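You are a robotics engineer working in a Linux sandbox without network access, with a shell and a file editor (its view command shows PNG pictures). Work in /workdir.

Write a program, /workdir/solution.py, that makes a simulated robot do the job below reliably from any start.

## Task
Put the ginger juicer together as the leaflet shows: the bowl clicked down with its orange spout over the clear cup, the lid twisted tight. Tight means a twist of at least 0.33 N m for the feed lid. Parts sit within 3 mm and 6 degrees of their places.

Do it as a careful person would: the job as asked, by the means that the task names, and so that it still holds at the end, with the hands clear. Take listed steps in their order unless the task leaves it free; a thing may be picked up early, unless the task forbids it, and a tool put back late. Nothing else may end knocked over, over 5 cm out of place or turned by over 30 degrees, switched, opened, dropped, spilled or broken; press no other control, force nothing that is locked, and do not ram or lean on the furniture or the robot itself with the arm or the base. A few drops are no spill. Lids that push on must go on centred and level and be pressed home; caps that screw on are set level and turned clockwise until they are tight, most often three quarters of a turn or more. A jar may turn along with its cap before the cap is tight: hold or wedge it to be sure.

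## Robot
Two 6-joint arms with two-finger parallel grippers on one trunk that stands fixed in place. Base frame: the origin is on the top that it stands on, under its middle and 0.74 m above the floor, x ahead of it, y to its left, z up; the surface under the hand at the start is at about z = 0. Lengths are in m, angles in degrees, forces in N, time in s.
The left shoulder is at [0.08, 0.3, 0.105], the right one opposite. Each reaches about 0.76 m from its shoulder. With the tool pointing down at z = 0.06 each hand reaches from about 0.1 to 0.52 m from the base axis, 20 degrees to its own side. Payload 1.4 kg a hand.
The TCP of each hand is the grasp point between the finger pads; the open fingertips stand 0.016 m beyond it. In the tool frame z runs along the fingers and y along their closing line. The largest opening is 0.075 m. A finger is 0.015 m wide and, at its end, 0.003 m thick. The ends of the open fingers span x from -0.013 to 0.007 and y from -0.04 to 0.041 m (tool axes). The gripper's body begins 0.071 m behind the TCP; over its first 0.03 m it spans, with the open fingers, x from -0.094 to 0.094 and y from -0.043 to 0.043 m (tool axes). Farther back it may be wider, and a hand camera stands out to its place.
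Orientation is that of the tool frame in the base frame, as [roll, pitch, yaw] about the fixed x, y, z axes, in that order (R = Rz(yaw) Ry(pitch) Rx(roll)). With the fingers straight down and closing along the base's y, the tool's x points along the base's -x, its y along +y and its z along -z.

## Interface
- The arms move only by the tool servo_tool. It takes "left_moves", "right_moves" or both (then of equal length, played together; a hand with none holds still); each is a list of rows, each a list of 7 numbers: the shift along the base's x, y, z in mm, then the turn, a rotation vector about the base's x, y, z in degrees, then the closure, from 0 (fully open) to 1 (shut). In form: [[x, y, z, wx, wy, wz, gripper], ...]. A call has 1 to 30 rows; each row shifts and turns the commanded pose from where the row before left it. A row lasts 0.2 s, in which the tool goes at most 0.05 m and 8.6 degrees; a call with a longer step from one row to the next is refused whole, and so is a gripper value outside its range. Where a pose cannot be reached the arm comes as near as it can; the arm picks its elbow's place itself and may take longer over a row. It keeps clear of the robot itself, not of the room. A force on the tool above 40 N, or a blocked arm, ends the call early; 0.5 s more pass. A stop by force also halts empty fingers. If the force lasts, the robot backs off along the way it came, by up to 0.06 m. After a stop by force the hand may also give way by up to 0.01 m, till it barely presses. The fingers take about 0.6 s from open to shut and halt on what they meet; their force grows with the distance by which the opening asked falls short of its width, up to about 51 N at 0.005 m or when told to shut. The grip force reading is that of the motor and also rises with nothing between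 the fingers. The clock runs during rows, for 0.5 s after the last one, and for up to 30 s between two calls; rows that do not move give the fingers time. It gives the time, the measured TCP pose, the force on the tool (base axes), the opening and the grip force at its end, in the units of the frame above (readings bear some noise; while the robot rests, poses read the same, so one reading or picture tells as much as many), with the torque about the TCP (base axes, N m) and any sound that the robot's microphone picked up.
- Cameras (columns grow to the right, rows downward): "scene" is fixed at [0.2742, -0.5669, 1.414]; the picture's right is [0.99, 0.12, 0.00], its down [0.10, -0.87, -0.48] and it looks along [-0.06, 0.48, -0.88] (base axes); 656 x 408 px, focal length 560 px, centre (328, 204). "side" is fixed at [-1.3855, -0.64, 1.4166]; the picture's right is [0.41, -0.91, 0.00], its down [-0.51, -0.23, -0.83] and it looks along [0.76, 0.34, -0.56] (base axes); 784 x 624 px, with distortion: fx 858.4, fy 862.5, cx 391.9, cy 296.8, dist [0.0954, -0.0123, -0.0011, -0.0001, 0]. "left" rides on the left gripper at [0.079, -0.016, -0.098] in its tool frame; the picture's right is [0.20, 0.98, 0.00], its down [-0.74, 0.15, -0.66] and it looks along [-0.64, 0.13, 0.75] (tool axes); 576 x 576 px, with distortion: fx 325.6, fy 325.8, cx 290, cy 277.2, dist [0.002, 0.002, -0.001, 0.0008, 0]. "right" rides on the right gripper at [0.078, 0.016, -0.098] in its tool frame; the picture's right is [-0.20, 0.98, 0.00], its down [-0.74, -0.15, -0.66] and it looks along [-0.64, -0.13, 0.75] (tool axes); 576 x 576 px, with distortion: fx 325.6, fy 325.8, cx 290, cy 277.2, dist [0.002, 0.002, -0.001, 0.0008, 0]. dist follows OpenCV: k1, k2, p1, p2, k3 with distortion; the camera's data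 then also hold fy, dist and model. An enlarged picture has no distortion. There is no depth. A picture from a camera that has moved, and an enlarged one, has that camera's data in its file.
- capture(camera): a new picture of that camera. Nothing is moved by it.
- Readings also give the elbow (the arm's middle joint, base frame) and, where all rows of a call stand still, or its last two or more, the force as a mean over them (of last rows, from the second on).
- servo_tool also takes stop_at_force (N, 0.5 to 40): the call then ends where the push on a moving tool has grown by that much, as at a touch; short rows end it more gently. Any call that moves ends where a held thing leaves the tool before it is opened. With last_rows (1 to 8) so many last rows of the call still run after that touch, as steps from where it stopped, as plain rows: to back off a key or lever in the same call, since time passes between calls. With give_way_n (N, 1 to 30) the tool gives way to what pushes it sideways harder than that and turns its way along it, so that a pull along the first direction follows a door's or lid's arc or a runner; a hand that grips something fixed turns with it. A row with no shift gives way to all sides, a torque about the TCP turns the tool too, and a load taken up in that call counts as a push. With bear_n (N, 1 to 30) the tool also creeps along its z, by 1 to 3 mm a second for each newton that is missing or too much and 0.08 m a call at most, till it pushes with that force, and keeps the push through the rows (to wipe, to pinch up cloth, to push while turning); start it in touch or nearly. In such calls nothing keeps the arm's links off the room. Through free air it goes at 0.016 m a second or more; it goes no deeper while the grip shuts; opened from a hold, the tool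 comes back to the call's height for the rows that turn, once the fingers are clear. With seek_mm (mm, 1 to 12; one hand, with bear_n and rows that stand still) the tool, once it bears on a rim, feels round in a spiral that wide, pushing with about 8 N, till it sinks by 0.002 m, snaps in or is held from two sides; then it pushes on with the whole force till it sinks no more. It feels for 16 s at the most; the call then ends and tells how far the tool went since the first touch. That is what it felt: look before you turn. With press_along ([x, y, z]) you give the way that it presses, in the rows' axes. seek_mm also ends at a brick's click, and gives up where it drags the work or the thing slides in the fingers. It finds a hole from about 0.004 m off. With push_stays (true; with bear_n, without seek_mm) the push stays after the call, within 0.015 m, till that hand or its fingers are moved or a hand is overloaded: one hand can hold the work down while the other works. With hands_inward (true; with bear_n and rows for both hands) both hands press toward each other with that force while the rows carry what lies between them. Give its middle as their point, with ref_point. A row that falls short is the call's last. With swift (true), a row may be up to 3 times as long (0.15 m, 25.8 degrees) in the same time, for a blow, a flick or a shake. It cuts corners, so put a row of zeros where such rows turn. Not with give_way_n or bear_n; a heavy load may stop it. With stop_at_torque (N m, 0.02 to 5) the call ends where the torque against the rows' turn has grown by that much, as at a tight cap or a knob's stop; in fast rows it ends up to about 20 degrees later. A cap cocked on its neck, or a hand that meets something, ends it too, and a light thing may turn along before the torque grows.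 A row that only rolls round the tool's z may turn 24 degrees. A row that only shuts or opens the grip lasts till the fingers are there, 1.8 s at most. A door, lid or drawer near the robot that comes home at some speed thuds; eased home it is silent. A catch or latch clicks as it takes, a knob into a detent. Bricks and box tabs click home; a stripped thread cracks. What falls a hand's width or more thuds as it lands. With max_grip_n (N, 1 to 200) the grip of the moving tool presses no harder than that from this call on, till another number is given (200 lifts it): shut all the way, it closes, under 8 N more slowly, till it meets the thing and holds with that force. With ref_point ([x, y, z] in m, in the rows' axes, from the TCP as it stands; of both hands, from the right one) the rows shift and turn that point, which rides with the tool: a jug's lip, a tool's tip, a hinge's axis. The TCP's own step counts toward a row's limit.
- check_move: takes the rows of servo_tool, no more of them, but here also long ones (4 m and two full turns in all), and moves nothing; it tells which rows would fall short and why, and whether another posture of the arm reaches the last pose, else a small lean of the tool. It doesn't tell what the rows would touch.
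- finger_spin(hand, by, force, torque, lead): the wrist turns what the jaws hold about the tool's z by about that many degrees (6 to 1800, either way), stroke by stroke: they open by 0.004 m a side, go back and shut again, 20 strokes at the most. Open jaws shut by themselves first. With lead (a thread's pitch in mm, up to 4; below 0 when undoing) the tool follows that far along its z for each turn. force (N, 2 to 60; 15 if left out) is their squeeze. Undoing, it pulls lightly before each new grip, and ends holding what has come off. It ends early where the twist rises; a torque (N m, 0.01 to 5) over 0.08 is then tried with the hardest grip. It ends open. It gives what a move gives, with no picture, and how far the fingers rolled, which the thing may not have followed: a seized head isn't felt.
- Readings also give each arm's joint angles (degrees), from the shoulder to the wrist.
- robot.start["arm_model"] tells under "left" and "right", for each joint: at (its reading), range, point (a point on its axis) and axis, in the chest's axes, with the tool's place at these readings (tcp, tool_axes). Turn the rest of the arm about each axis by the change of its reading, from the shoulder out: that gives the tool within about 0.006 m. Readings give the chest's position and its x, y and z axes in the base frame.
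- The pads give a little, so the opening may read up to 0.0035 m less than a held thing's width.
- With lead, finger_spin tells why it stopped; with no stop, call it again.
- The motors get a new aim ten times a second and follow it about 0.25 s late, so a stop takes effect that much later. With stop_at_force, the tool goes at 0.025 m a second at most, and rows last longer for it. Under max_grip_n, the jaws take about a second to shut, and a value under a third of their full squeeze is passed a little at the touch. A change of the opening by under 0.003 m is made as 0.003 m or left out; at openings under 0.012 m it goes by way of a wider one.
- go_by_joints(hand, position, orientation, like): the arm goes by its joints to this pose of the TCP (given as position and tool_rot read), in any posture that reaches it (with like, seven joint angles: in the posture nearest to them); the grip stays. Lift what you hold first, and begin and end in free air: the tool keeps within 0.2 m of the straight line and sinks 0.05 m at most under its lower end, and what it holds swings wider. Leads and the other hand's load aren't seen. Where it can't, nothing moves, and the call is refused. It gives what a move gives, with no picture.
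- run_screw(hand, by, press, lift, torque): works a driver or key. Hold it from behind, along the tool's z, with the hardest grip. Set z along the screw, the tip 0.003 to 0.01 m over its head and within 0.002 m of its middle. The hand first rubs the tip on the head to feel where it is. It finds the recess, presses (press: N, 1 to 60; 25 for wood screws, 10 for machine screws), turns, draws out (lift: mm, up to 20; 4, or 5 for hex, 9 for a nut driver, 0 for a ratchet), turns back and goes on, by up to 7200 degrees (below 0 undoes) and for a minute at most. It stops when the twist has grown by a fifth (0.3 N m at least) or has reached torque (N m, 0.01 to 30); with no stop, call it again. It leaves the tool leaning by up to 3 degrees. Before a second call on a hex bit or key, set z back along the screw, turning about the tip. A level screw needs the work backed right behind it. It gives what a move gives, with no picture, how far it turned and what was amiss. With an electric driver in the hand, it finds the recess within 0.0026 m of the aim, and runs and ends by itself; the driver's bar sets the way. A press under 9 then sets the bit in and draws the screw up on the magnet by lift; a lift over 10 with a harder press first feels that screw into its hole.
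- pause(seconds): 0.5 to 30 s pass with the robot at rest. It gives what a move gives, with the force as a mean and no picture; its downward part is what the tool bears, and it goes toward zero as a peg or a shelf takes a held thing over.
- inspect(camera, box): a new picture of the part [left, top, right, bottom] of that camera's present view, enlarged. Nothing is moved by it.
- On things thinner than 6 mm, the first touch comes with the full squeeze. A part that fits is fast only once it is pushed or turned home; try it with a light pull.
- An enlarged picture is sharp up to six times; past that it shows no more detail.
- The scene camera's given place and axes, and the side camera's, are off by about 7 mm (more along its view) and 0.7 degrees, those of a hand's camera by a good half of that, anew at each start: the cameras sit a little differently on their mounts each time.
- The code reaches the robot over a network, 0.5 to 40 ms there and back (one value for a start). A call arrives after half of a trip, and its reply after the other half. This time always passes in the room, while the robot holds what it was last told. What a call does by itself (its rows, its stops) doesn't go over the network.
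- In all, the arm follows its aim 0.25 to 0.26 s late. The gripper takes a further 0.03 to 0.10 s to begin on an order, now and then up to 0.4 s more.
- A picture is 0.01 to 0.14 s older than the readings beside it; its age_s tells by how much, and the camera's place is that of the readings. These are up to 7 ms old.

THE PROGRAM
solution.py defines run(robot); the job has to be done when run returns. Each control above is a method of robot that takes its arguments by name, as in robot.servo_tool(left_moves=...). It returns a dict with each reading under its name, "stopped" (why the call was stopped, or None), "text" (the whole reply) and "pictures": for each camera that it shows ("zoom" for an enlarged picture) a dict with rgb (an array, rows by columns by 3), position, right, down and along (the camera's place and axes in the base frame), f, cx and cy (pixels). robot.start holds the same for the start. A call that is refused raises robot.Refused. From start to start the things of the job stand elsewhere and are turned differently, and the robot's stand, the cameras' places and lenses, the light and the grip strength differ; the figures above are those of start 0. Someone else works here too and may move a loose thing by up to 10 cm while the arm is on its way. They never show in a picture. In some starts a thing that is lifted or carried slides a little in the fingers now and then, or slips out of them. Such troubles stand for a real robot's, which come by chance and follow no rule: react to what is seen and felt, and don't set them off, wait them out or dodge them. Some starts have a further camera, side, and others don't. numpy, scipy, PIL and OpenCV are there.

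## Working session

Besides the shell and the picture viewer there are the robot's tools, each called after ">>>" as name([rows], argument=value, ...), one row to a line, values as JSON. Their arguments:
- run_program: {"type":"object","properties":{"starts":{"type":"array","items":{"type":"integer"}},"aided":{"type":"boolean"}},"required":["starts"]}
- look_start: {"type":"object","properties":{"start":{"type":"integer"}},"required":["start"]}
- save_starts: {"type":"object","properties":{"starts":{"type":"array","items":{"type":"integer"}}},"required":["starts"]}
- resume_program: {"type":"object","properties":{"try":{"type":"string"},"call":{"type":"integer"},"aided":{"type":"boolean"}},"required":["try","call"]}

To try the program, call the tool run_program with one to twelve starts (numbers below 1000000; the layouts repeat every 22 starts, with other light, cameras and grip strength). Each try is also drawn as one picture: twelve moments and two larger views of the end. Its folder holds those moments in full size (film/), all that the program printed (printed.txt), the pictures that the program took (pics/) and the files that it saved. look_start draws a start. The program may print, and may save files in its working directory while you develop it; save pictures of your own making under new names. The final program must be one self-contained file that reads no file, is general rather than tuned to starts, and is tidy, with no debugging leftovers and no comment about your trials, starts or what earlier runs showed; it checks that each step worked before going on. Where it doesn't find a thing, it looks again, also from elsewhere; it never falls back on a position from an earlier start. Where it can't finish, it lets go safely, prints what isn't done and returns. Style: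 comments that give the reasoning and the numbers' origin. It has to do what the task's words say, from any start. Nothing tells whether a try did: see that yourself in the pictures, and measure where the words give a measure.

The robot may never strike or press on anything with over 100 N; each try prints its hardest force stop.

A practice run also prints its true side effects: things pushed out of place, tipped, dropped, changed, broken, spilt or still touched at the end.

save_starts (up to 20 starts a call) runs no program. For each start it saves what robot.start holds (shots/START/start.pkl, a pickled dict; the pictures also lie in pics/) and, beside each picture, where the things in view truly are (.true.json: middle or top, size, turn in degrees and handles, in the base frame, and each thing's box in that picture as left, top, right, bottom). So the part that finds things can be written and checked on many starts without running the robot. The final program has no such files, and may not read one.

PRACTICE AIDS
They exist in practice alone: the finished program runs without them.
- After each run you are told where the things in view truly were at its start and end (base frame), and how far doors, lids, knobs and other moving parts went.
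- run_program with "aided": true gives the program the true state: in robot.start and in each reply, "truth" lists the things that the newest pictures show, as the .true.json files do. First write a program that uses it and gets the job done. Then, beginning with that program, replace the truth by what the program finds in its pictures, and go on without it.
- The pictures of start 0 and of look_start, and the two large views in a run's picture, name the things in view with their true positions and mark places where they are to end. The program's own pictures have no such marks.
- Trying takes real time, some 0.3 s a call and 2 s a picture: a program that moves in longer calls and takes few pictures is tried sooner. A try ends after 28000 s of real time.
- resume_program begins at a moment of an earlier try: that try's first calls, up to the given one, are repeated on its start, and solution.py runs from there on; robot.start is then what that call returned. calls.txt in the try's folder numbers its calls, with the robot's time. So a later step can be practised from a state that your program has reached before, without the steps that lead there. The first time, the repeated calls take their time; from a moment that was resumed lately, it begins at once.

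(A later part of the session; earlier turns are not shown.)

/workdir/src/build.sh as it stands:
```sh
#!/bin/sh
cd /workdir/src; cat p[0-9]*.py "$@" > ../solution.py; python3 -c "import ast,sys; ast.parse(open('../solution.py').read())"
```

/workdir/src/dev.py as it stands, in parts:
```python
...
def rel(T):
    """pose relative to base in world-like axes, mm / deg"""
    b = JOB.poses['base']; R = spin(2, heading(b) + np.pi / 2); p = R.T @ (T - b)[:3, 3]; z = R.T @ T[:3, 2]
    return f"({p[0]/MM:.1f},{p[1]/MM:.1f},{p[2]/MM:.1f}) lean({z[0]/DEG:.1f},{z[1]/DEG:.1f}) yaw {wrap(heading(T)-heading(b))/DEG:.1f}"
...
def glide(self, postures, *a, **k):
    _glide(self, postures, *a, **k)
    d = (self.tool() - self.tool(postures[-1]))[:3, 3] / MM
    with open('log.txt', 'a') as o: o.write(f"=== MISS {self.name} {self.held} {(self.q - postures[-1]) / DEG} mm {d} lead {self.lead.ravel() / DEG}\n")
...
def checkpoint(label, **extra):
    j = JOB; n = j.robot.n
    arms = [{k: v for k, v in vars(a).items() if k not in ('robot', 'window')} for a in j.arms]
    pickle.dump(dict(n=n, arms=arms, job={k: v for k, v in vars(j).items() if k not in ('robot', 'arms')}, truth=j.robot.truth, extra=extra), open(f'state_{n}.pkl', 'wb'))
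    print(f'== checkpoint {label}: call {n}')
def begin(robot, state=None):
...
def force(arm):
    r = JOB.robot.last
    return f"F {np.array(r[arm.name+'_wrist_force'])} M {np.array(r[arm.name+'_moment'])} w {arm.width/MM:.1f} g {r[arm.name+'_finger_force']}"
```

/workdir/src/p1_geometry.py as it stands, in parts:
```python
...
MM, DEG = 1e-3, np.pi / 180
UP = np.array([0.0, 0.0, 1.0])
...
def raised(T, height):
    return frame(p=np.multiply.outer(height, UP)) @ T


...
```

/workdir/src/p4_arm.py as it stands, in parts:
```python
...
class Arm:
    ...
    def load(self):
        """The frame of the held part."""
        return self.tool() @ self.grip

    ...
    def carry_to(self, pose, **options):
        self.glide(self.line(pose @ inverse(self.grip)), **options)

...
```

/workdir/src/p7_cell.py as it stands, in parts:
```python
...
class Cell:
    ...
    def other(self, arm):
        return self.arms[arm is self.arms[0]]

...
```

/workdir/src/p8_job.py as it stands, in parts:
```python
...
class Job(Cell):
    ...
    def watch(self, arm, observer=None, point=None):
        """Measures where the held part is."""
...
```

```bash
cd /workdir/src; cat p5_scene.py p6_plan.py
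```

```text
# ---------------------------------------------------------------------------------------------
# Finding the things
# ---------------------------------------------------------------------------------------------

TABLE = np.array([(0.0, -0.55), (0.58, 0.55)])  # the part of the top that the hands reach
LEAFLET_AREA = np.array([(0.44, -0.3), (0.64, 0.4)])
ON_TABLE = spread((10, 10, 0.3), (0, 0, 0))     # how a round thing on the table may differ from a guess


def loose_spread(name, shift, tilt):
    """How far a part may be from a guess (mm, degrees). Only the bowl shows which way it is turned."""
    return spread(shift, (tilt, tilt, 3 * (name == "bowl")))


def on_axis(pose, poses):
    """Those things that are stacked with one at this pose."""
    return {name: T for name, T in poses.items() if name in BULK and length((T - pose)[:2, 3]) < 20 * MM}


def candidates(views, name, area, count, heights=(0,), yaws=(0,), blur=3 * MM, free=None):
    """The likeliest upright poses of a thing within an area of the table; free tells possible places."""
    # Within a tile of 0.1 m the thing's outline hardly changes, so it is worked out once a tile.
    moves = frame(p=grid(*[np.arange(-0.05, 0.05, 1.6 * blur)] * 2, heights))
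    tiles = np.ceil((area[1] - area[0]) / 0.1 - 1e-6).astype(int)
    found, scores = [], []
    for i, j, yaw in grid(*(np.arange(n) - (n - 1) / 2 for n in tiles), yaws):
        tile = frame(p=[*(area.mean(0) + 0.1 * np.array([i, j])), 0])
        rotation = frame(spin(2, yaw))
        score = scan(views, name, {name: tile @ rotation}, inverse(rotation) @ moves @ rotation, blur)
        if free:
            score *= free((tile @ moves)[:, :3, 3])
        best = np.argsort(-score)[:60]
        found.append(tile @ moves[best] @ rotation)
        scores.append(score[best])
    found, scores, kept = np.concatenate(found), np.concatenate(scores), []
    while len(kept) < count and scores.max() > 0:
        kept.append(found[scores.argmax()])
        scores[length(found[:, :2, 3] - kept[-1][:2, 3]) < 20 * MM] = 0
    return kept


def around(point, reach):
    return np.array([point[:2] - reach, point[:2] + reach])


def facing_orange(views, pose, spots):
    """The pose or its half turn, whichever puts the spots (own frame) on orange; None if that is unclear."""
    shares = []
    for T in (pose, turned(pose, np.pi)):
        red, _, blue = np.vstack([view.colours(carry(T, spots)) for view in views]).T
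        shares.append(np.mean(red > 1.5 * blue + 0.1) if len(red) else 0.0)
    return turned(pose, np.pi * np.argmax(shares)) if abs(shares[0] - shares[1]) > 0.2 else None


def room_for(name, places, poses):
    """The gap between a part set down at these places and what else stands on the table."""
    tubes = Room.bulk_of(poses)
    tubes[:, 2] *= tubes[:, 2] > 0.1  # nothing is to stand within a hollow thing
    return Room.distance(places + 10 * MM * UP, tubes) - BULK[name][:, 3].max()


def find(views, name, known, area):
    """Seeks a thing that stands upright in the area, clear of the known ones; its pose or None."""
    def free(places):
        return name == "leaflet" or room_for(name, places, known) > -12 * MM

    shape = "round of the bowl" if name == "bowl" else name
    yaws, loose = ((np.arange(-8, 9, 2) * DEG, spread((15, 15, 1), (0, 0, 3))) if name == "leaflet" else ([0], ON_TABLE))
    blanked = [view.leaving_out(on_axis(known["base"], known)) for view in views]
    fits = [fit(views, {**known, shape: pose}, {shape: loose}, camera_spread=spread(1.5, 0.3))
            for pose in candidates(blanked, shape, area, 5, yaws=yaws, free=free)]
    # In well seen things the support is 0.32 or more if they are true, 0.24 at most if they are false.
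    fits = [result for result in fits if result.support[shape] > 0.29 and result.seen[shape] > 1.3
            and free(result.poses[shape][:3, 3])]
    if not fits:
        return None
    pose = max(fits, key=lambda result: result.support[shape] * min(result.seen[shape], 3)).poses[shape]
    if name != "bowl":
        return pose
    pose = max(turned(pose, np.arange(0, 180, 3) * DEG),
               key=lambda T: scan(blanked, "spouts", {"spouts": T}, np.eye(4)[None], 2 * MM)[0])
    pose = fit(views, {**known, name: pose}, {name: loose_spread(name, 2, 0)}).poses[name]
    return facing_orange(views, pose, grid(np.arange(66, 96, 4), [0], [10]) * MM)


def sight_base(view, area):
    """The base's frame in the camera's, with its information matrix, from one picture; or None.

    The camera may be off by 6 degrees, so the base may seem to float and to lean. First its round
    motor is sought, then its turn and lean about the collar.
    """
    collar = frame(p=(0, 0, 0.12))
    leans = collar @ twist(np.c_[np.zeros((75, 3)), grid(*[np.arange(-6, 7, 3)] * 2, [-3, 0, 3]) * DEG]) @ inverse(collar)

    def refined(pose):
        return fit([view], {"base": pose}, {"base": spread(30, 6)}, reach=8 * MM, camera_spread=spread(0, 0))

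    def merit(result):
        return result.support["base"] * min(result.seen["base"], 0.6)

    fits = []
    for motor in candidates([view], "motor", area, 3, heights=np.arange(-30, 31, 15) * MM, blur=3 * MM):
        poses = turned(motor, np.arange(0, 180, 9) * DEG)
        scores = np.array([scan([view], "base", {"base": pose}, leans, 4 * MM) for pose in poses])
        k, m = np.unravel_index(scores.argmax(), scores.shape)
        fits.append(refined(poses[k] @ leans[m]))
    if not fits:
        return None
    # A fit can catch on the wrong one of two close rims; nudging it shakes it loose.
    for nudge in np.vstack([np.eye(6)[2:5], -np.eye(6)[2:5]]) * spread(12, 4):
        fits.append(refined(max(fits, key=merit).poses["base"] @ collar @ twist(nudge) @ inverse(collar)))
    best = max(fits, key=merit)
    if best.support["base"] < 0.52 or best.seen["base"] < 0.5:  # true fits reach 0.57, false ones 0.5
        return None
    return inverse(view.camera) @ best.poses["base"], best.information["base"]


def calibrate(arms, sightings):
    """Fits the arms' errors and the base's place to all sightings; returns the base and the misfits.

    The base looks the same after half a turn, so each sighting is taken the nearer way round.
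    """
    first = standing(sightings[0][0].camera @ sightings[0][1])
    terms = []
    for view, relative, information in sightings:
        half = frame(spin(2, np.pi * (abs(wrap(heading(view.camera @ relative) - heading(first))) > np.pi / 2)))
        covariance = np.linalg.inv(information) + np.diag(spread(1.0, 0.15) ** 2)
        terms.append((view, inverse(relative), half, np.linalg.inv(np.linalg.cholesky(covariance))))

    def misfits(x):
        for arm, errors in zip(arms, x[3:].reshape(2, -1)):
            arm.errors = errors * ERROR_SIZES
        base = first @ frame(spin(2, x[2] * DEG), (x[0] * MM, x[1] * MM, 0))
        return base, np.array([whiten @ untwist(back @ inverse(view.camera) @ base @ half)
                               for view, back, half, whiten in terms])

    def residuals(x):
        misfit = misfits(x)[1]
        # A false sighting must not drag the rest along.
        return np.r_[(misfit / (1 + length(misfit)[:, None] ** 2 / 25) ** 0.25).ravel(), x[:3] / 1000, x[3:]]

    start = np.r_[0, 0, 0, np.concatenate([arm.errors / ERROR_SIZES for arm in arms])]
    base, misfit = misfits(least_squares(residuals, start, max_nfev=25).x)
    return base, length(misfit)


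# ---------------------------------------------------------------------------------------------
# Choosing an arm and a grip
# ---------------------------------------------------------------------------------------------

# The wrist cannot point the fingers straight down above z = 0.15, so all grips are tilted.
TILTS = np.arange(15, 71, 5) * DEG
TURNS = np.arange(0, 360, 10) * DEG


def grips_for(name):
    """The part's frame in the tool's, for each tilt and side (rows) and each way round (columns)."""
    part = PARTS[name]
    tilt, side = grid(TILTS, (-1, 1) if part.wall else (0,)).T
    R = tool_axes(0, tilt)
    # The pads' middle lies 2 mm beyond the fingertip's lowest corner.
    corner = R @ np.array([FINGER[0, 2], 0, FINGER[0, 0]])
    tools = frame(R, np.c_[-2 + 0 * side, side * part.wall, part.tips + 0 * side] * MM - corner)
    return turned(inverse(tools)[:, None], TURNS)


def headroom(name, pose, poses):
    """How far a part has to be raised from this pose to be clear of all that is under and around it."""
    under = [T[2, 3] + height_of(other) for other, T in on_axis(pose, poses).items() if other != name]
    return max([DECK, *under]) + TRAVEL_MARGIN + 3 * MM - pose[2, 3]


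def rate_grips(arm, other, name, pose, grips, poses):
    """From 0 to 1: how freely the arm can hold the part at this pose and lift it. Below 0 it cannot."""
    shape, tools = grips.shape[:-2], (pose @ inverse(grips)).reshape(-1, 4, 4)
    heights = np.array([0, 0.3, 1]) * headroom(name, pose, poses)
    postures = arm.posture(raised(tools[:, None], heights))
    merit = np.minimum(joint_room(postures).min(1) / (20 * DEG) - 0.1, 1.0)
    good = np.flatnonzero(merit > 0)
    hand = hand_balls(arm.side, PARTS[name].opening * MM)
    # By their design the fingertips fit between the part and what it sits in.
    apart = {thing: T for thing, T in poses.items() if thing not in on_axis(pose, poses)}
    for things, balls in ((apart, hand), ({**poses, name: pose}, hand[hand[:, 2] < -20 * MM])):
        gaps = Room(arm, other, things).clearance(postures[good].reshape(-1, 6), balls).reshape(-1, len(heights))
        merit[good] = np.minimum(merit[good], (gaps.min(1) - 5 * MM) / (15 * MM))
    return merit.reshape(shape)


def best_grip(arms, name, start, end, poses):
    """The merit, the arm and the grip that are best for taking a part from start to end."""
    grips, options = grips_for(name), []
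    rest = {other: T for other, T in poses.items() if other != name}
    for arm, other in (arms, arms[::-1]):
        taking, setting = (rate_grips(arm, other, name, pose, grips, rest) for pose in (start, end))
        if name != "bowl":  # all the others may end any way round
            setting = setting.max(1, keepdims=True)
        # Of equally free grips the one is best that is least tilted and has the most to spare at both ends.
        merit = np.minimum(taking, setting)
        merit += (merit > 0) * (0.2 * (taking + setting) + 0.3 * np.cos(np.pi - lean(grips)))
        options.append((merit.max(), arm, grips[np.unravel_index(merit.argmax(), merit.shape)]))
    return max(options, key=lambda option: option[0])


def place_of(name, base):
    x, z = PARTS[name].seat
    return base @ frame(p=(x * MM, 0, z * MM))
```

```bash
cd /workdir/src; cat p7_cell.py p8_job.py
```

```text
# ---------------------------------------------------------------------------------------------
# The two arms at work
# ---------------------------------------------------------------------------------------------

class Cell:
    def __init__(self, robot):
        self.robot = robot
        self.arms = [Arm(robot, "left"), Arm(robot, "right")]
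        self.poses = {}
        self.rng = np.random.default_rng(0)

    def other(self, arm):
        return self.arms[arm is self.arms[0]]

    def room(self, arm, floor=None, without=()):
        """Until the base is found, the arms stay above its height."""
        if floor is None:
            floor = DECK if "base" in self.poses else height_of("base") + 10 * MM
        poses = {name: T for name, T in self.poses.items() if name != arm.held and name not in without}
        return Room(arm, self.other(arm), poses, floor)

    def travel(self, arm, goal):
        """Goes to a posture by a free way, and creeps the last degrees so as to get there exactly."""
        waypoints = np.vstack([arm.q, self.room(arm).route(goal, self.rng)])
        last = waypoints[-1] - waypoints[-2]
        waypoints[-1] -= last * min(1.0, 2 * DEG / max(abs(last).max(), 1e-6))
        arm.play(waypoints[1:], pace=0.7 if arm.held else 1.0)
        arm.glide([goal], learn=False)
        if abs(arm.q - goal).max() > 5 * DEG:
            raise Trouble(f"the {arm.name} arm did not get where it was sent")

    def park(self, arm):
        if abs(arm.q - PARKED).max() > 5 * DEG:
            self.travel(arm, PARKED)

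    def picture(self, arm, point=None, radius=None):
        """The hand camera's whole view, or an enlargement of a ball of this radius about a point."""
        if point is None:
            picture = self.robot.capture(camera=arm.name)["pictures"][arm.name]
        else:
            local = carry(inverse(arm.camera()), point[None])[0]
            size = arm.window.free.shape[0]
            half = np.clip(arm.window.focal[0] * radius * length(local) / local[2] ** 2, size / 8, size / 2)
            middle = np.clip(arm.window.project(local), half, size - half)
            box = np.r_[middle - half, middle + half].astype(int).tolist()
            picture = self.robot.inspect(camera=arm.name, box=box)["pictures"]["zoom"]
        view, other = View(picture, arm), self.other(arm)
        own = np.column_stack(arm.balls(arm.q, np.zeros((0, 4))))[:len(LINK_BALLS[0])]
        view.blank_out(arm.width, np.vstack([own, np.column_stack(other.balls(other.q, other.hand(other.width)))]))
        return view

    def viewpoints(self, arm, target, distances, elevations):
        """Postures in which the camera has the target in the part of its picture above the fingers."""
        steps = np.arange(0, 360, 15) * DEG
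        azimuth, elevation, distance, roll = grid(steps, np.multiply(elevations, DEG), distances, steps).T
        R = spin(2, azimuth) @ spin(1, np.pi / 2 + elevation) @ spin(2, roll)
        cameras = frame(R @ spin(0, -24 * DEG), target - distance[:, None] * R[:, :, 2])
        postures = arm.posture(cameras @ inverse(arm.mount))
        return postures[joint_room(postures) > 8 * DEG]

    def in_sight(self, arm, postures, points):
        """For each posture, which of the points are in the picture and not behind the fingers."""
        local = carry(inverse(arm.camera(postures)), points)
        return arm.window.shows(arm.window.project(local)) & (local[..., 2] > 0.05)

    def go_to_best(self, arm, postures, merit, room=None):
        """Goes to the free posture of the highest merit, a long way there counting against it."""
        order = np.argsort(length(postures - arm.q) / (360 * DEG) - merit)[:1500]
        free = order[(room or self.room(arm)).clearance(postures[order], arm.hand()) > TRAVEL_MARGIN + 10 * MM]
        for k in free[:60:15]:
            try:
                return self.travel(arm, postures[k])
            except NoWay:
                pass
        raise NoWay(f"no place for the {arm.name} camera to look from")

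    def look_over(self, arm, views, target=None, area=TABLE):
        """One more picture of the table, unlike the earlier ones and of what they missed."""
        cells, covered = self.coverage(views, area)
        if target is None:
            targets = self.rng.choice(cells, 6, p=0.3 ** covered / (0.3 ** covered).sum())
        else:
            targets = [target + 0.06 * UP]
        postures = np.vstack([self.viewpoints(arm, t, (0.3, 0.38, 0.46), (30, 42, 54, 66, 78)) for t in targets])
        far = length(arm.camera(postures)[:, None, :3, 3] - cells)
        gain = (self.in_sight(arm, postures, cells) * (far < 0.65)) @ 0.4 ** covered
        novelty = np.min([np.full(len(postures), 70 * DEG)] + [length(postures - view.q) for view in views
                                                              if view.arm is arm], axis=0)
        self.go_to_best(arm, postures, gain / max(gain.max(initial=0), 1) + novelty / (50 * DEG))
        views.append(self.picture(arm))
        return views[-1]

    def coverage(self, views, area):
        """Points over the table, and in how many of the views each shows well."""
        cells = grid(*(np.arange(low + 0.03, high, 0.05) for low, high in area.T), [0.04])
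        cells = cells[Room.distance(cells, STAND) > 30 * MM]
        if "base" in self.poses:
            cells = cells[length(cells - self.poses["base"][:3, 3]) > 0.1]
        covered = np.zeros(len(cells))
        for view in views:
            local = carry(inverse(view.camera), cells)
            shown = view.shows(view.project(local)) & (length(local) < 0.65)
            if "base" in self.poses:
                near = carry(inverse(self.poses["base"]), np.vstack([cells, view.camera[:3, 3]]))
                shown &= ~MOTOR.hides(near[:-1], near[-1])
            covered += shown
        return cells, covered

    def survey(self):
        """Lifts the hands, learns the arms' errors from the base and looks over the whole table."""
        views, sightings = [], []
        for arm in self.arms:
            # The hands start low. They can only rise if the fingers swing outward as they go.
            start = arm.tool()[:3, 3]
            arm.take_stock(self.robot.start)
            arm.play(arm.line(frame(tool_axes(0, 25 * DEG), (start[0] - 0.04, start[1], 0.25))))
        for arm in self.arms:
            self.park(self.other(arm))
            own = []
            for y in np.array([0.05, 0.2, -0.15, 0.0, 0.35, -0.3]) * arm.side:
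                target = self.poses["base"][:3, 3] if "base" in self.poses else np.array([0.3, y, 0])
                own.append(self.look_over(arm, views, target))
                arm.mount = find_mount([arm.window] + own, FULL_WIDTH)
                sighting = sight_base(own[-1], around(target, 0.1) if "base" in self.poses else TABLE)
                if sighting:
                    sightings.append((own[-1], *sighting))
                    self.poses["base"], _ = calibrate(self.arms, sightings)
                    break
            else:
                raise Trouble("the base is not to be seen")
            for _ in range(6):
                target = self.poses["base"][:3, 3]
                view = self.look_over(arm, views, target)
                sighting = sight_base(view, around(target, 0.05))
                if sighting:
                    sightings.append((view, *sighting))
                    self.poses["base"], _ = calibrate(self.arms, sightings)
            for _ in range(3):
                self.look_over(arm, views)
        # The base's own frame has the orange ring on its +x side.
        ring = np.array([RING_OFFSET, 0, 16 * MM]) + 30 * MM * spin(2, TURNS)[:, :, 0]
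        self.poses["base"] = facing_orange(views, self.poses["base"], ring)
        if self.poses["base"] is None:
            raise Trouble("the base's orange ring is not to be seen")
        # Bold things come first, since what is found cannot be mistaken for a later one.
        for name in ("leaflet", "lid", "cage", "strainer", "pulp cup", "bowl", "pusher", "auger", "juice cup"):
            self.seek(name, views, LEAFLET_AREA if name == "leaflet" else TABLE)

    def seek(self, name, views, area):
        """Finds a thing in the views; takes more of them, with either arm and ever wider, until it shows."""
        self.poses.pop(name, None)
        near, far = sorted(self.arms, key=lambda arm: length(foot(arm.side)[:2] - area.mean(0)))
        for attempt, arm in enumerate((near, near, far, near, far, near, far, None)):
            pose = find(views, name, self.poses, area) if len(views) > 1 else None
            if pose is not None:
                self.poses[name] = pose
                return
            if arm is None:
                raise Trouble(f"the {name} is not to be seen")
            if attempt == 3 and name in PARTS:
                area = TABLE
            self.park(self.other(arm))
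            for _ in range(3):
                self.look_over(arm, views, area=area)


# ---------------------------------------------------------------------------------------------
# The job
# ---------------------------------------------------------------------------------------------

class Job(Cell):
    def __init__(self, robot):
        super().__init__(robot)
        self.mounted = []

    def settle(self):
        reply = self.robot.pause(seconds=0.5)
        for arm in self.arms:
            arm.read(reply)

    def face(self, arm, points, wish, room=None):
        """Brings the camera to where it sees the most of these points; wish rates the postures further."""
        postures = self.viewpoints(arm, points.mean(0), (0.22, 0.28, 0.35), (15, 25, 35, 50, 65))
        merit = 2 * self.in_sight(arm, postures, points).mean(1) + wish(postures)
        best = np.argsort(-merit)[:1500]
        eyes = arm.camera(postures[best])[:, None, None, :3, 3]
        # Lines of sight start 60 mm out from the points, clear of the thing that these lie on.
        rays = points[::4, None] + np.arange(0.06, 0.2, 0.025)[:, None] * unit(eyes - points[::4, None])
        room = room or self.room(arm)
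        hidden = np.array([(np.minimum(room.distance(ray, room.tubes), room.distance_to_balls(ray, *room.others)) < 0)
                           .any(1).mean() for ray in rays])
        self.go_to_best(arm, postures[best], merit[best] - 2 * hidden, room)

    def on_table(self):
        return [name for name in PARTS if name in self.poses and name not in self.mounted]

    def look_again(self, arm, name, near):
        """Checks that the part and its neighbours still stand where they did. Seeks those that do not."""
        self.face(arm, carry(self.poses[name], part_balls(name)[:, :3]),
                  lambda postures: -length(postures - near) / (200 * DEG))
        self.settle()
        view = self.picture(arm)
        result = fit([view], self.poses, {other: loose_spread(other, 4, 0.3) for other in self.on_table()},
                     reach=6 * MM, camera_spread=spread(2, 0.4))
        gone = [other for other in self.on_table() if result.support[other] < 0.2
                and (other == name or result.seen[other] > 0.6)]
        before = {other: self.poses.pop(other) for other in gone}
        for other, pose in before.items():
            self.seek(other, [view], around(pose[:3, 3], 0.14))
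        if any(length((self.poses[other] - pose)[:3, 3]) > 8 * MM for other, pose in before.items()):
            return False
        if name not in gone:
            self.poses[name] = standing(result.poses[name])
        return True

    def take(self, arm, name, grip):
        """Picks a part up. False if it, or a neighbour, turned out to be elsewhere."""
        part = PARTS[name]

        def over(height):
            return raised(self.poses[name] @ inverse(grip), height)

        lift = headroom(name, self.poses[name], self.poses)
        arm.closure = 1 - part.opening * MM / FULL_WIDTH
        if not self.look_again(arm, name, arm.posture(over(lift))):
            return False
        self.travel(arm, arm.posture(over(lift)))
        # From 12 mm over the part the camera gives its place in the hand's own terms.
        arm.glide(arm.line(over(height_of(name) - (part.tips - 12) * MM)))
        self.settle()
        result = fit([self.picture(arm)], self.poses, {name: loose_spread(name, 4, 0.7)}, camera_spread=spread(0, 0))
        if result.support[name] < 0.2:
            arm.glide(arm.line(over(lift)))
            return False
        pose = result.poses[name]
        arm.glide(arm.line(pose @ inverse(grip)))
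        arm.grip = inverse(arm.tool()) @ pose
        arm.shut(part.force)
        print('width', arm.width / MM)
        arm.held = name
        arm.carry_to(raised(pose, lift))
        self.watch(arm)
        return True

    def fetch(self, name, target):
        for _ in range(4):
            for arm in self.arms:
                self.park(arm)
            merit, arm, grip = best_grip(self.arms, name, self.poses[name], target, self.poses)
            print('plan', name, arm.name, merit, 180 - lean(grip) / DEG)
            if self.take(arm, name, grip):
                return arm

    def watch(self, arm, observer=None, point=None):
        """Measures where the held part is."""
        self.settle()
        name, views = arm.held, [self.picture(arm)]
        if observer:
            views.append(self.picture(observer, point, 0.11))
        result = fit(views, {**self.poses, name: arm.load()}, {name: loose_spread(name, 3, 2)},
                     anchors=["base"] if observer else [], camera_spread=spread(1.0, 0.2) * bool(observer) + 1e-7)
        self.poses[name] = result.poses[name]
        arm.grip = inverse(arm.tool()) @ result.poses[name]
        return result

    def bring(self, arm, target):
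        """Carries the held part over its place, and the other camera to beside it."""
        name, observer = arm.held, self.other(arm)
        rest = {other: T for other, T in self.poses.items() if other != name}
        if name != "bowl":
            merit = rate_grips(arm, observer, name, target, turned(arm.grip, -TURNS), rest)
            target = turned(target, TURNS[(merit + 0.5 * np.roll(merit, 1) + 0.5 * np.roll(merit, -1)).argmax()])
        self.travel(arm, arm.posture(raised(target, headroom(name, target, rest)) @ inverse(arm.grip)))
        room = self.room(observer, without=[name])
        for height in (0, 0.5):
            room.add(arm, arm.posture(raised(target, height * headroom(name, target, rest)) @ inverse(arm.grip)), arm.hand())
        mouth = raised(target, PARTS[name].mouth * MM)
        radius = BULK[name][:, 3].max()
        ring = radius * spin(2, TURNS[::3])[:, :, 0]
        points = np.vstack([carry(mouth, ring + z * UP) for z in (-0.04, 0, 0.04)])
        own = unit((arm.camera() - target)[:2, 3])

        def wish(postures):
            way = (observer.camera(postures) - mouth)[:, :3, 3]
            return -0.5 * abs(unit(way[:, :2]) @ own) - abs(unit(way)[:, 2] - 0.35) - 2 * length(way)

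        observer.closure = 0.0
        self.face(observer, points, wish, room)
        return target
```

```bash
cd /workdir/src; cat dev.py x1.py show.py dv.py t12.py; ls ../runs/020_start25 | head -50; tail -30 ../runs/020_start25/printed.txt
```

```text
# ======================================= DEV ==========================================
import pickle, time, os, sys
np.set_printoptions(precision=2, suppress=True, linewidth=200)
NAMES={'pulp cup':'pulp cup','juice cup':'juice cup','wiper cage':'cage','cone strainer':'strainer','juicer auger':'auger','juicer pusher':'pusher','juicer bowl':'bowl','feed lid':'lid','juicer base':'base'}
class Spy:
    def __init__(s, robot, n=0): s.robot, s.start, s.n, s.truth, s.last = robot, robot.start, n, {}, None
    def __getattr__(s, k):
        f = getattr(s.robot, k)
        if not callable(f) or k == 'Refused': return f
        def call(**kw):
            r = f(**kw); s.n += 1; s.last = r if 'left_position' in r else s.last
            with open('log.txt', 'a') as o:
                o.write(f"--- {s.n} {k} " + ' '.join(f"{a}={len(b) if a.endswith('moves') else b}" for a, b in kw.items()) + ' by ' + '<'.join(sys._getframe(i).f_code.co_name for i in range(1, 5)) + '\n')
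                if k not in ('capture', 'inspect'):
                    o.write('\n'.join(l for l in r['text'].splitlines() if not l.startswith(('chest', 'left_elbow', 'right_elbow', 'truth'))) + '\n')
            for t in r.get('truth') or (): s.truth[NAMES.get(t['name'], t['name'])] = (s.n, t)
            if r.get('stopped'): print(f'  [{s.n}] STOPPED', r['stopped'])
            for line in r['text'].splitlines():
                if any(w in line.lower() for w in ('sound', 'click', 'thud', 'crack', 'heard')): print(f'  [{s.n}] {line}')
            return r
        return call
def dots(im, uv, c=(255, 0, 255), r=6):
    for p in uv: cv2.circle(im, (int(p[0] * 8), int(p[1] * 8)), r, c, -1, cv2.LINE_AA, 3)
def overlay(v, poses, names, step=0.005):
    im = np.ascontiguousarray(v.image[..., ::-1].clip(0, 255).astype(np.uint8))
    for n, c in zip(names, [(255, 0, 255), (255, 255, 0), (0, 255, 0), (0, 255, 255), (0, 0, 255), (255, 0, 0)] * 3):
        P, *_ = outline(n, poses, v.camera, step); uv = v.project(carry(inverse(v.camera) @ poses[n], P)); dots(im, uv[v.shows(uv)], c)
    return im
JOB = None
def rel(T):
    """pose relative to base in world-like axes, mm / deg"""
    b = JOB.poses['base']; R = spin(2, heading(b) + np.pi / 2); p = R.T @ (T - b)[:3, 3]; z = R.T @ T[:3, 2]
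    return f"({p[0]/MM:.1f},{p[1]/MM:.1f},{p[2]/MM:.1f}) lean({z[0]/DEG:.1f},{z[1]/DEG:.1f}) yaw {wrap(heading(T)-heading(b))/DEG:.1f}"
def true_rel(name):
    tr = JOB.robot.truth
    if name not in tr or 'base' not in tr: return ''
    n, t = tr[name]; b = tr['base'][1]
    return f"| true[{n}] ({(t['centre'][0]-b['centre'][0])/MM:.0f},{(t['centre'][1]-b['centre'][1])/MM:.0f},{t['foot_top_z'][0]/MM:.0f}..{t['foot_top_z'][1]/MM:.0f}) tilt {t['tilt']} yaw {wrap((t['yaw']-b['yaw'])*DEG)/DEG:.0f}"
_fit = fit
def fit(views, poses, loose, anchors=(), **k):
    r = _fit(views, poses, loose, anchors, **k)
    caller = sys._getframe(1).f_code.co_name
    if caller not in ('refined', '<listcomp>', 'find') and JOB:
        n = JOB.robot.n
        for name in loose:
            if name not in BULK or (len(loose) > 1 and r.seen[name] < 0.3): continue
            d = untwist(inverse(poses[name]) @ r.poses[name])
            print(f"  [{n}] {caller} {name} {rel(r.poses[name])} sup {r.support[name]:.2f}/{r.seen[name]:.1f} moved {length(d[:3])/MM:.1f}mm {length(d[3:])/DEG:.1f}d",
                  ' '.join(f"{a}:{r.support[a]:.2f}/{r.seen[a]:.1f}" for a in anchors), true_rel(name))
        cv2.imwrite(f'fit_{n:04d}.jpg', np.hstack([overlay(v, r.poses, [*loose, *anchors]) for v in views[-3:]]))
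        if os.environ.get('KEEP', '1') == '1':
            pickle.dump(dict(views=[pack(v) for v in views],
                             poses=poses, loose=loose, anchors=anchors, k=k, arms=[(a.errors, a.mount) for a in JOB.arms], result=r.poses, truth=dict(JOB.robot.truth)), open(f'fit_{n:04d}.pkl', 'wb'))
    return r
_find = find
def pack(v): return dict(arm=v.arm.name, q=v.q, image=v.image.astype(np.float16), focal=v.focal, centre=v.centre, distortion=v.distortion, free=np.packbits(v.free))
def find(views, name, known, area):
    p = _find(views, name, known, area)
    if p is None or name == 'juice cup':
        pickle.dump(dict(views=[pack(v) for v in views], poses=known, name=name, area=area, arms=[(a.errors, a.mount) for a in JOB.arms], truth=dict(JOB.robot.truth)), open(f'find_{JOB.robot.n:04d}.pkl', 'wb'))
    print(f'  [{JOB.robot.n}] find {name} in {len(views)} views:', 'NONE' if p is None else rel(p), true_rel(name))
    return p
_play = Arm.play
def play(self, commands, *a, **k):
    with open('log.txt', 'a') as o: o.write(f"=== play {self.name} from {self.command / DEG} via {len(commands)}: " + ' '.join(str(np.round(c / DEG, 1)) for c in list(commands)[-4:]) + '\n')
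    return _play(self, commands, *a, **k)
Arm.play = play
_glide = Arm.glide
def glide(self, postures, *a, **k):
    _glide(self, postures, *a, **k)
    d = (self.tool() - self.tool(postures[-1]))[:3, 3] / MM
    with open('log.txt', 'a') as o: o.write(f"=== MISS {self.name} {self.held} {(self.q - postures[-1]) / DEG} mm {d} lead {self.lead.ravel() / DEG}\n")
Arm.glide = glide
def checkpoint(label, **extra):
    j = JOB; n = j.robot.n
    arms = [{k: v for k, v in vars(a).items() if k not in ('robot', 'window')} for a in j.arms]
    pickle.dump(dict(n=n, arms=arms, job={k: v for k, v in vars(j).items() if k not in ('robot', 'arms')}, truth=j.robot.truth, extra=extra), open(f'state_{n}.pkl', 'wb'))
    print(f'== checkpoint {label}: call {n}')
def begin(robot, state=None):
    global JOB
    spy = Spy(robot); extra = {}
    if state:
        spy.start = dict(robot.start)
        if len(spy.start.get('pictures') or {}) < 2 or 'left' not in spy.start['pictures'] or 'right' not in spy.start['pictures']:
            spy.start['pictures'] = pickle.load(open('/workdir/shots/0/start.pkl', 'rb'))['pictures']
        if 'left_position' not in spy.start: spy.start.update({k: v for k, v in robot.pause(seconds=0.5).items() if k != 'pictures'}); spy.n += 1
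    JOB = Job(spy)
    if state:
        D = pickle.load(open(state, 'rb')); spy.n += D['n']; spy.truth = D['truth']; vars(JOB).update(D['job']); extra = D['extra']
        for a, d in zip(JOB.arms, D['arms']): vars(a).update(d)
    return JOB, extra
def force(arm):
    r = JOB.robot.last
    return f"F {np.array(r[arm.name+'_wrist_force'])} M {np.array(r[arm.name+'_moment'])} w {arm.width/MM:.1f} g {r[arm.name+'_finger_force']}"
def run(robot):
    job, _ = begin(robot, '/workdir/runs/018_start25/state_131.pkl')
    for name in ('pulp cup', 'bowl'):
        target = place_of(name, job.poses['base'])
        arm = job.fetch(name, target); print(force(arm))
        target = job.bring(arm, target); obs = job.other(arm)
        for h in (30, 12, 6, 0) if name != 'bowl' else (50, 40):
            arm.carry_to(raised(target, h * MM)); print('h', h, rel(arm.load()), force(arm))
            job.watch(arm, obs, target[:3, 3] + 0.03 * UP)
        if name == 'bowl': break
        arm.held = None; arm.open_to(PARTS[name].opening * MM)
        arm.glide(arm.line(raised(arm.tool(), 0.1)))
        job.poses[name] = target; job.mounted.append(name)
        job.park(obs); job.park(arm)
        checkpoint(name)
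    checkpoint('bowl over', target=target)
import cv2,sys,numpy as np
d=sys.argv[1]; ims=[]
for n in sys.argv[2:]:
    im=cv2.imread(f'/workdir/runs/{d}/fit_{int(n):04d}.jpg'); ims+=[im[:,i:i+576] for i in range(0,im.shape[1],576)]
cols=min(3,len(ims)) if len(ims)!=4 else 2
while len(ims)%cols: ims.append(ims[0]*0)
o=np.vstack([np.hstack(ims[i:i+cols]) for i in range(0,len(ims),cols)])
if o.shape[1]>1500: o=cv2.resize(o,None,fx=1500/o.shape[1],fy=1500/o.shape[1],interpolation=cv2.INTER_AREA)
cv2.imwrite('/tmp/a.png',o)
import sys,pickle,time,glob,json; sys.path.insert(0,'/workdir')
from solution import *
np.set_printoptions(precision=3, suppress=True, linewidth=220)
class Fake:
    def __init__(s,start): s.start=start
def dots(im,uv,c=(255,0,255),r=6):
    for p in uv: cv2.circle(im,(int(p[0]*8),int(p[1]*8)),r,c,-1,cv2.LINE_AA,3)
def draw(v,poses,names=None,step=0.004,mask=True):
    im=np.ascontiguousarray(v.image[...,::-1].clip(0,255).astype(np.uint8))
    if mask: im[cv2.morphologyEx(v.free,cv2.MORPH_GRADIENT,np.ones((2,2),np.uint8))>0]=(255,128,0)
    for n in names or poses:
        P,*_=outline(n,poses,v.camera,step); uv=v.project(carry(inverse(v.camera)@poses[n],P)); dots(im,uv[v.shows(uv)])
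    return im
def sheet(ims,cols,path='/tmp/a.png',size=None):
    if size: ims=[cv2.resize(i,(size,size*i.shape[0]//i.shape[1]),interpolation=cv2.INTER_AREA) for i in ims]
    ims=list(ims)
    while len(ims)%cols: ims.append(np.zeros_like(ims[0]))
    cv2.imwrite(path,np.vstack([np.hstack(ims[i:i+cols]) for i in range(0,len(ims),cols)]))
NAMES={'pulp cup':'pulp cup','juice cup':'juice cup','wiper cage':'cage','cone strainer':'strainer','juicer auger':'auger','juicer pusher':'pusher','juicer bowl':'bowl','feed lid':'lid','juicer base':'base','juicer leaflet':'leaflet'}
def truth(start):
    TR={t['name']:t for f in glob.glob(f'/workdir/shots/{start%22}/pics/*.true.json') for t in json.load(open(f))['things']}
    o={NAMES[n]:frame(spin(2,TR[n]['yaw']*DEG),[*TR[n]['centre'][:2],0]) for n in NAMES if n in TR}
    o['leaflet']=turned(o['leaflet'],np.pi/2)@frame(p=(-.090,0,0)); return o
class Sim:
    """kinematic stand-in for the robot"""
    def __init__(s,start):
        s.start=start; s.T={h:frame(Rotation.from_euler('xyz',start[h+'_tool_rot'],degrees=True).as_matrix(),start[h+'_position']) for h in ('left','right')}
        s.w={h:.075 for h in s.T}; s.calls=0; s.rows=0; s.pics=0
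    def servo_tool(s,left_moves=None,right_moves=None,**k):
        s.calls+=1
        for h,m in (('left',left_moves),('right',right_moves)):
            for r in m or ():
                r=np.array(r); assert length(r[:3])<50 and length(r[3:6])<8.6,r; s.rows+=1
                s.T[h]=frame(Rotation.from_rotvec(r[3:6]*DEG).as_matrix()@s.T[h][:3,:3],s.T[h][:3,3]+r[:3]*MM); s.w[h]=.075*(1-r[6])
        o={'stopped':None,'text':''}
        for h in s.T: o.update({h+'_position':s.T[h][:3,3],h+'_tool_rot':Rotation.from_matrix(s.T[h][:3,:3]).as_euler('xyz',degrees=True),h+'_width':s.w[h]})
        return o
    def capture(s,camera): s.pics+=1; return s.start
def load_survey(path):
    D=pickle.load(open(path,'rb')); cell=Cell(Fake(D['start'])); views=[]
    for a,e,m in zip(cell.arms,D['errors'],D['mounts']):
        a.errors,a.mount=e,m; a.window=View(D['start']['pictures'][a.name],a); a.window.blank_out(FULL_WIDTH,np.zeros((0,4)))
    for cam,pic,st in D['log']:
        for a,(q,w) in zip(cell.arms,st): a.q,a.width=q,w
        cell.robot.capture=lambda camera:{'pictures':{cam:pic}}
        views.append(cell.picture(cell.arms[cam=='right']))
    cell.poses={'base':D['poses']['base']}; cell.views=views
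    st=int(path.split('start')[1].split('/')[0]); TR=truth(st); b=D['poses']['base']
    if abs(wrap(heading(b)-heading(TR['base'])))>1.5: b=turned(b,np.pi)
    A=b@inverse(TR['base'])
    return cell,{n:A@T for n,T in TR.items()}

def unpack(path):
    D=pickle.load(open(path,'rb')); st=pickle.load(open('/workdir/shots/0/start.pkl','rb')); cell=Cell(Fake(st)); views=[]
    for a,(e,m) in zip(cell.arms,D['arms']): a.errors,a.mount=e,m
    for d in D['views']:
        v=View.__new__(View); v.__dict__.update(d); v.arm=cell.arms[d['arm']=='right']; v.image=d['image'].astype(np.float32)
        v.free=np.unpackbits(d['free'])[:v.image[...,0].size].reshape(v.image.shape[:2]); v.fields={}; views.append(v)
    D['views']=views; D['cell']=cell
    return D
def true_poses(D):
    """truth in the calibrated frame"""
    T={n:frame(spin(2,t['yaw']*DEG),[*t['centre'][:2],t['foot_top_z'][0]]) for n,(k,t) in D['truth'].items() if n in BULK}
    A=D['poses']['base']@inverse(T['base']); return {n:A@x for n,x in T.items()}
from dv import *
st=pickle.load(open('../shots/0/start.pkl','rb')); cell=Cell(Fake(st))
for a in cell.arms: a.q=PARKED.copy()
print(cell.arms[0].tool()[:3,3])
for s in range(20):
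    P=truth(s); o=[]; t=time.time()
    for n in PARTS:
        end=place_of(n,P['base']); m,a,g=best_grip(cell.arms,n,P[n],end,P); P[n]=end
        o.append(f"{n[:4]} {a.name[0]}{180-lean(g)/DEG:.0f} {m:+.2f}"+('!' if m<=0 else ' '))
    print(f'{s:2d}',' '.join(o),round(time.time()-t,1),flush=True)
calls.txt
film
film.png
fit_0139.jpg
fit_0139.pkl
fit_0144.jpg
fit_0144.pkl
fit_0149.jpg
fit_0149.pkl
fit_0159.jpg
fit_0159.pkl
fit_0163.jpg
fit_0163.pkl
fit_0167.jpg
fit_0167.pkl
fit_0171.jpg
fit_0171.pkl
fit_0182.jpg
fit_0182.pkl
fit_0187.jpg
fit_0187.pkl
fit_0192.jpg
fit_0192.pkl
fit_0200.jpg
fit_0200.pkl
fit_0204.jpg
fit_0204.pkl
log.txt
pics
printed.txt
solution.py
state_178.pkl
state_204.pkl
plan pulp cup left 1.3373679581046773 35.00000000000003
  [139] look_again pulp cup (-230.8,-220.7,-3.9) lean(0.1,0.1) yaw 89.6 sup 0.66/1.0 moved 4.4mm 0.2d  | true[139] (-228,-217,0..80) tilt 0 yaw 67
  [139] look_again strainer (-60.1,-252.0,-1.1) lean(-0.0,0.1) yaw 89.6 sup 0.57/1.0 moved 1.2mm 0.1d  | true[139] (-60,-250,0..80) tilt 0 yaw 0
  [139] look_again lid (87.6,-277.5,0.7) lean(0.1,0.0) yaw 89.6 sup 0.79/0.4 moved 1.3mm 0.1d  | true[139] (89,-278,0..100) tilt 0 yaw 23
  [144] take pulp cup (-228.4,-219.3,-0.1) lean(0.8,1.2) yaw 89.6 sup 0.57/1.0 moved 2.9mm 1.5d  | true[144] (-228,-217,0..80) tilt 0 yaw 67
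width 54.199999999999996
  [149] watch pulp cup (-231.7,-216.2,119.0) lean(0.4,1.1) yaw 89.3 sup 0.76/0.3 moved 4.0mm 0.7d  | true[149] (-230,-215,118..198) tilt 0 yaw 67
F [-1.6  7.3 -5. ] M [-0.1   0.02  0.01] w 54.2 g 15.5
h 30 (-0.9,109.5,42.3) lean(-0.4,-0.2) yaw 110.2 F [0.4 1.6 2.7] M [0.09 0.06 0.01] w 54.2 g 14.8
  [159] watch pulp cup (-0.1,110.2,43.0) lean(0.1,-1.2) yaw 110.2 sup 0.60/1.0 moved 1.3mm 1.1d base:0.62/1.1 | true[159] (0,110,42..123) tilt 1 yaw 87
h 12 (-0.9,109.3,24.6) lean(-0.2,-0.2) yaw 110.2 F [-0.2 -1.8  2.8] M [0.14 0.09 0.06] w 54.2 g 14.8
  [163] watch pulp cup (-1.7,107.5,24.7) lean(-0.4,-0.1) yaw 110.1 sup 0.44/1.0 moved 2.0mm 0.3d base:0.56/1.2 | true[163] (-2,107,24..104) tilt 0 yaw 87
h 6 (0.6,108.5,19.6) lean(-0.4,-0.1) yaw 110.2 F [-0.2 -2.6  3.3] M [0.14 0.07 0.11] w 54.2 g 14.7
  [167] watch pulp cup (-2.5,110.2,18.7) lean(-0.0,-0.1) yaw 110.3 sup 0.35/1.0 moved 3.5mm 0.3d base:0.56/1.2 | true[167] (0,108,19..99) tilt 0 yaw 87
h 0 (-1.1,107.8,13.7) lean(-0.2,0.0) yaw 109.8 F [-0.2  0.   3.4] M [0.11 0.09 0.09] w 54.2 g 15.4
  [171] watch pulp cup (1.0,108.9,13.5) lean(-0.4,0.0) yaw 109.8 sup 0.47/1.0 moved 2.5mm 0.3d base:0.58/1.2 | true[171] (2,108,13..94) tilt 0 yaw 87
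== checkpoint pulp cup: call 178
plan bowl left 1.246938347752359 25.0
  [182] look_again bowl (87.4,255.3,0.8) lean(-0.1,-0.1) yaw 8.1 sup 0.48/1.0 moved 2.3mm 1.7d  | true[182] (88,255,0..66) tilt 0 yaw 8
  [187] take bowl (86.8,256.2,1.0) lean(-0.0,-0.3) yaw 8.3 sup 0.47/0.9 moved 1.4mm 0.3d  | true[187] (88,255,0..66) tilt 0 yaw 8
width 3.5
  [192] watch bowl (84.9,253.3,114.0) lean(0.3,-0.9) yaw 5.5 sup 0.43/0.7 moved 7.4mm 3.5d  | true[192] (84,251,111..182) tilt 1 yaw 3
F [-5.8 -1.1 -6.2] M [-0.05 -0.04  0.06] w 3.5 g 49.7
h 50 (-4.7,1.4,158.9) lean(1.3,-0.8) yaw -0.0 F [ 6.1 -4.3  4.8] M [-0.02  0.22  0.05] w 3.5 g 50.0
  [200] watch bowl (-5.7,0.6,158.8) lean(1.5,-0.9) yaw -2.2 sup 0.43/1.5 moved 1.2mm 2.2d base:0.63/0.9 | true[200] (-5,1,155..228) tilt 2 yaw -3
h 40 (-2.9,-0.1,150.9) lean(1.0,-0.1) yaw 0.2 F [ 4.6 -4.6  3.8] M [ 0.    0.15 -0.08] w 3.5 g 50.3
  [204] watch bowl (-3.2,-0.2,151.1) lean(0.9,-0.2) yaw 0.1 sup 0.43/1.5 moved 0.4mm 0.2d base:0.62/0.9 | true[204] (-3,1,149..218) tilt 1 yaw 0
== checkpoint bowl over: call 204
```

View /workdir/start0/pics/000_scene.png

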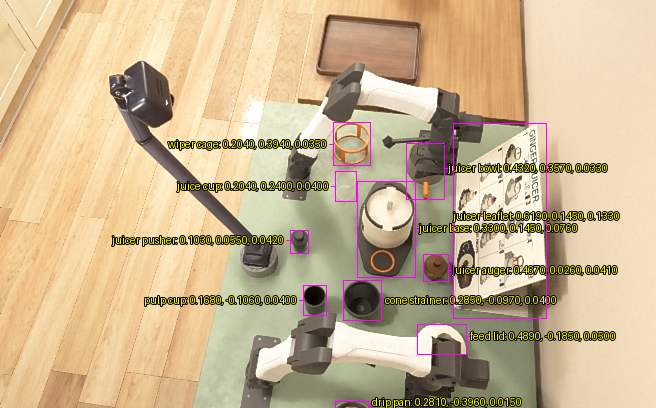

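```bash
cd /workdir/src; python3 show.py 020_start25 204 192; ls ../dev ../pics | head -60; tail -60 ../runs/020_start25/log.txt | cut -c1-260
```

```text
../dev:
ba.py
ba8.pkl
cal.pkl
cal.py
cal2.py
cal3.py
cor8.pkl
e1.py
e2.py
e3.py
e4.py
e5.py
fing.pkl
fing.py
geo.py
geo0.py
k1.py
kin.py
kin0.py
m8.pkl
meas.py
mont.py
mosaic.py
motion0.py
rect.py
vis.py

../pics:
time: 436.3
left_position: [0.2703, 0.0051, 0.2277]
left_tool_rot: [-176.1, 28.4, 124.0]
left_wrist_force: [5.6, -4.3, 2.7]
left_mean force: [5.53, -4.91, 4.08]
left_moment: [-0.05, 0.19, 0.05]
left_width: 0.0035
left_finger_force: 50.1
left_joint angles: [52.3, 7.2, 0.0, 75.0, 69.6, 84.3, -3.3]
right_position: [0.2494, -0.1607, 0.249]
right_tool_rot: [128.1, 45.2, -169.4]
right_wrist_force: [2.2, -2.3, 3.0]
right_mean force: [1.87, -2.16, 3.7]
right_moment: [-0.09, 0.13, -0.1]
right_width: 0.0751
right_finger_force: 0.1
right_joint angles: [1.1, -29.3, 0.0, 115.0, 59.6, 31.9, -12.8]
--- 199 capture camera=left by call<picture<watch<run
--- 200 inspect camera=right box=[159, 2, 406, 248] by call<picture<watch<run
=== play left from [52.41  6.12 74.3  68.6  85.21 -4.2 ] via 2: [52.2  6.4 74.6 68.9 85.  -2.8] [52.2  5.3 77.4 65.6 86.5 -1. ]
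--- 201 servo_tool left_moves=6 max_grip_n=50 by call<play<play<glide
time: 438.5
left_position: [0.2736, 0.0031, 0.2199]
left_tool_rot: [-175.9, 29.2, 126.5]
left_wrist_force: [4.6, -4.6, 3.8]
left_mean force: [5.24, -5.32, 4.13]
left_moment: [0.0, 0.15, -0.08]
left_width: 0.0035
left_finger_force: 50.3
left_joint angles: [52.3, 6.3, 0.0, 78.2, 66.4, 85.3, -1.1]
right_position: [0.2493, -0.1606, 0.2489]
right_tool_rot: [128.1, 45.1, -169.4]
right_wrist_force: [1.5, -1.9, 4.0]
right_mean force: [1.73, -2.06, 3.28]
right_moment: [-0.09, 0.13, -0.08]
right_width: 0.0751
right_finger_force: 0.1
right_joint angles: [1.1, -29.3, 0.0, 115.0, 59.6, 31.9, -12.8]
left joints allow a turn about the tool's z of: [120.0, -120.0]
=== MISS left bowl [-0.05  0.23  0.39  0.05 -0.59  0.42] mm [-1.82 -0.37 -3.33] lead [-0.46 -0.91 -1.88 -0.81 -0.78 -0.67  0.29  0.89 -0.44  0.73  0.81  0.34]
--- 202 pause seconds=0.5 by call<settle<watch<run
time: 439.5
left_position: [0.2735, 0.0031, 0.2198]
left_tool_rot: [-175.9, 29.2, 126.5]
left_wrist_force: [6.1, -5.1, 3.6]
left_mean force: [5.16, -5.03, 3.58]
left_moment: [-0.05, 0.16, -0.06]
left_width: 0.0035
left_finger_force: 49.8
left_joint angles: [52.3, 6.3, 0.0, 78.2, 66.4, 85.3, -1.1]
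right_position: [0.2493, -0.1606, 0.2488]
right_tool_rot: [128.1, 45.1, -169.4]
right_wrist_force: [2.2, -2.0, 3.3]
right_mean force: [2.3, -2.08, 3.36]
right_moment: [-0.1, 0.11, -0.09]
right_width: 0.0751
right_finger_force: 0.0
right_joint angles: [1.1, -29.3, 0.0, 115.1, 59.6, 31.9, -12.8]
--- 203 capture camera=left by call<picture<watch<run
--- 204 inspect camera=right box=[160, 2, 405, 248] by call<picture<watch<run
```

View /tmp/a.png

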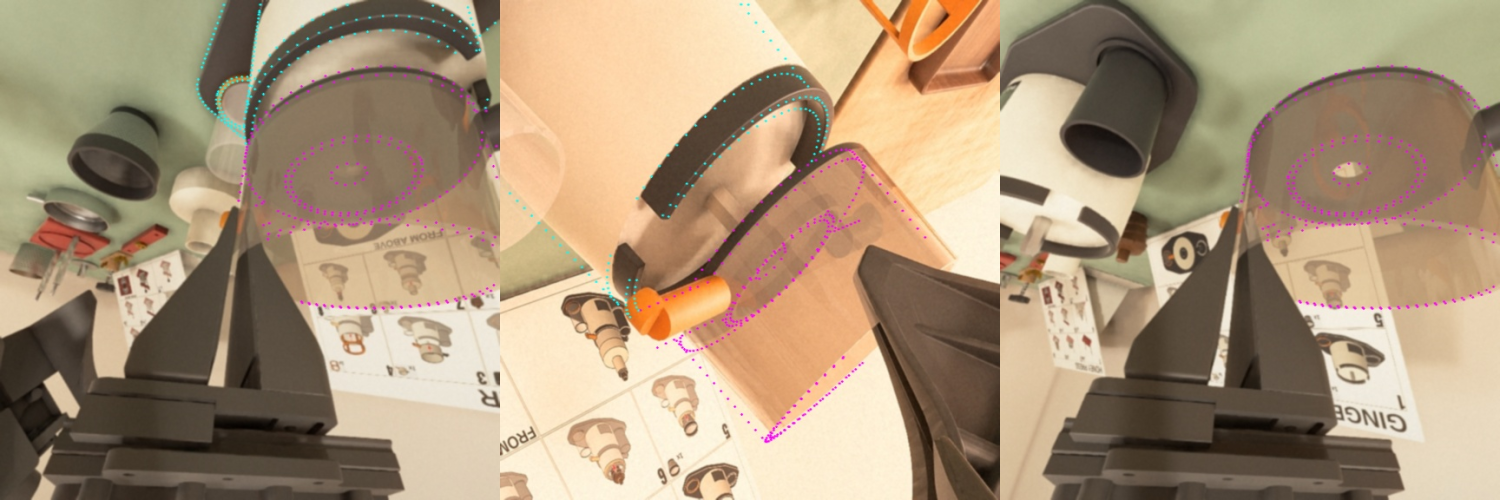

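```bash
cd /workdir/src; cat > x2.py <<'E'
def run(robot):
    job, extra = begin(robot, '/workdir/runs/020_start25/state_204.pkl')
    arm = job.arms[0]; obs = job.other(arm); target = extra['target']
    for h in (30, 22, 16, 8, 2):
        arm.carry_to(raised(target, h * MM)); print('h', h, rel(arm.load()), force(arm))
        job.watch(arm, obs, target[:3, 3] + 0.03 * UP)
    checkpoint('bowl in', target=target)
    for push in (5, 10, 15, 20, 25, 30):
        arm.glide([arm.q], push=push, learn=False); print('push', push, rel(arm.load()), force(arm))
        job.watch(arm, obs, target[:3, 3] + 0.03 * UP)
E
./build.sh dev.py x2.py
```

```text
(no output)
```

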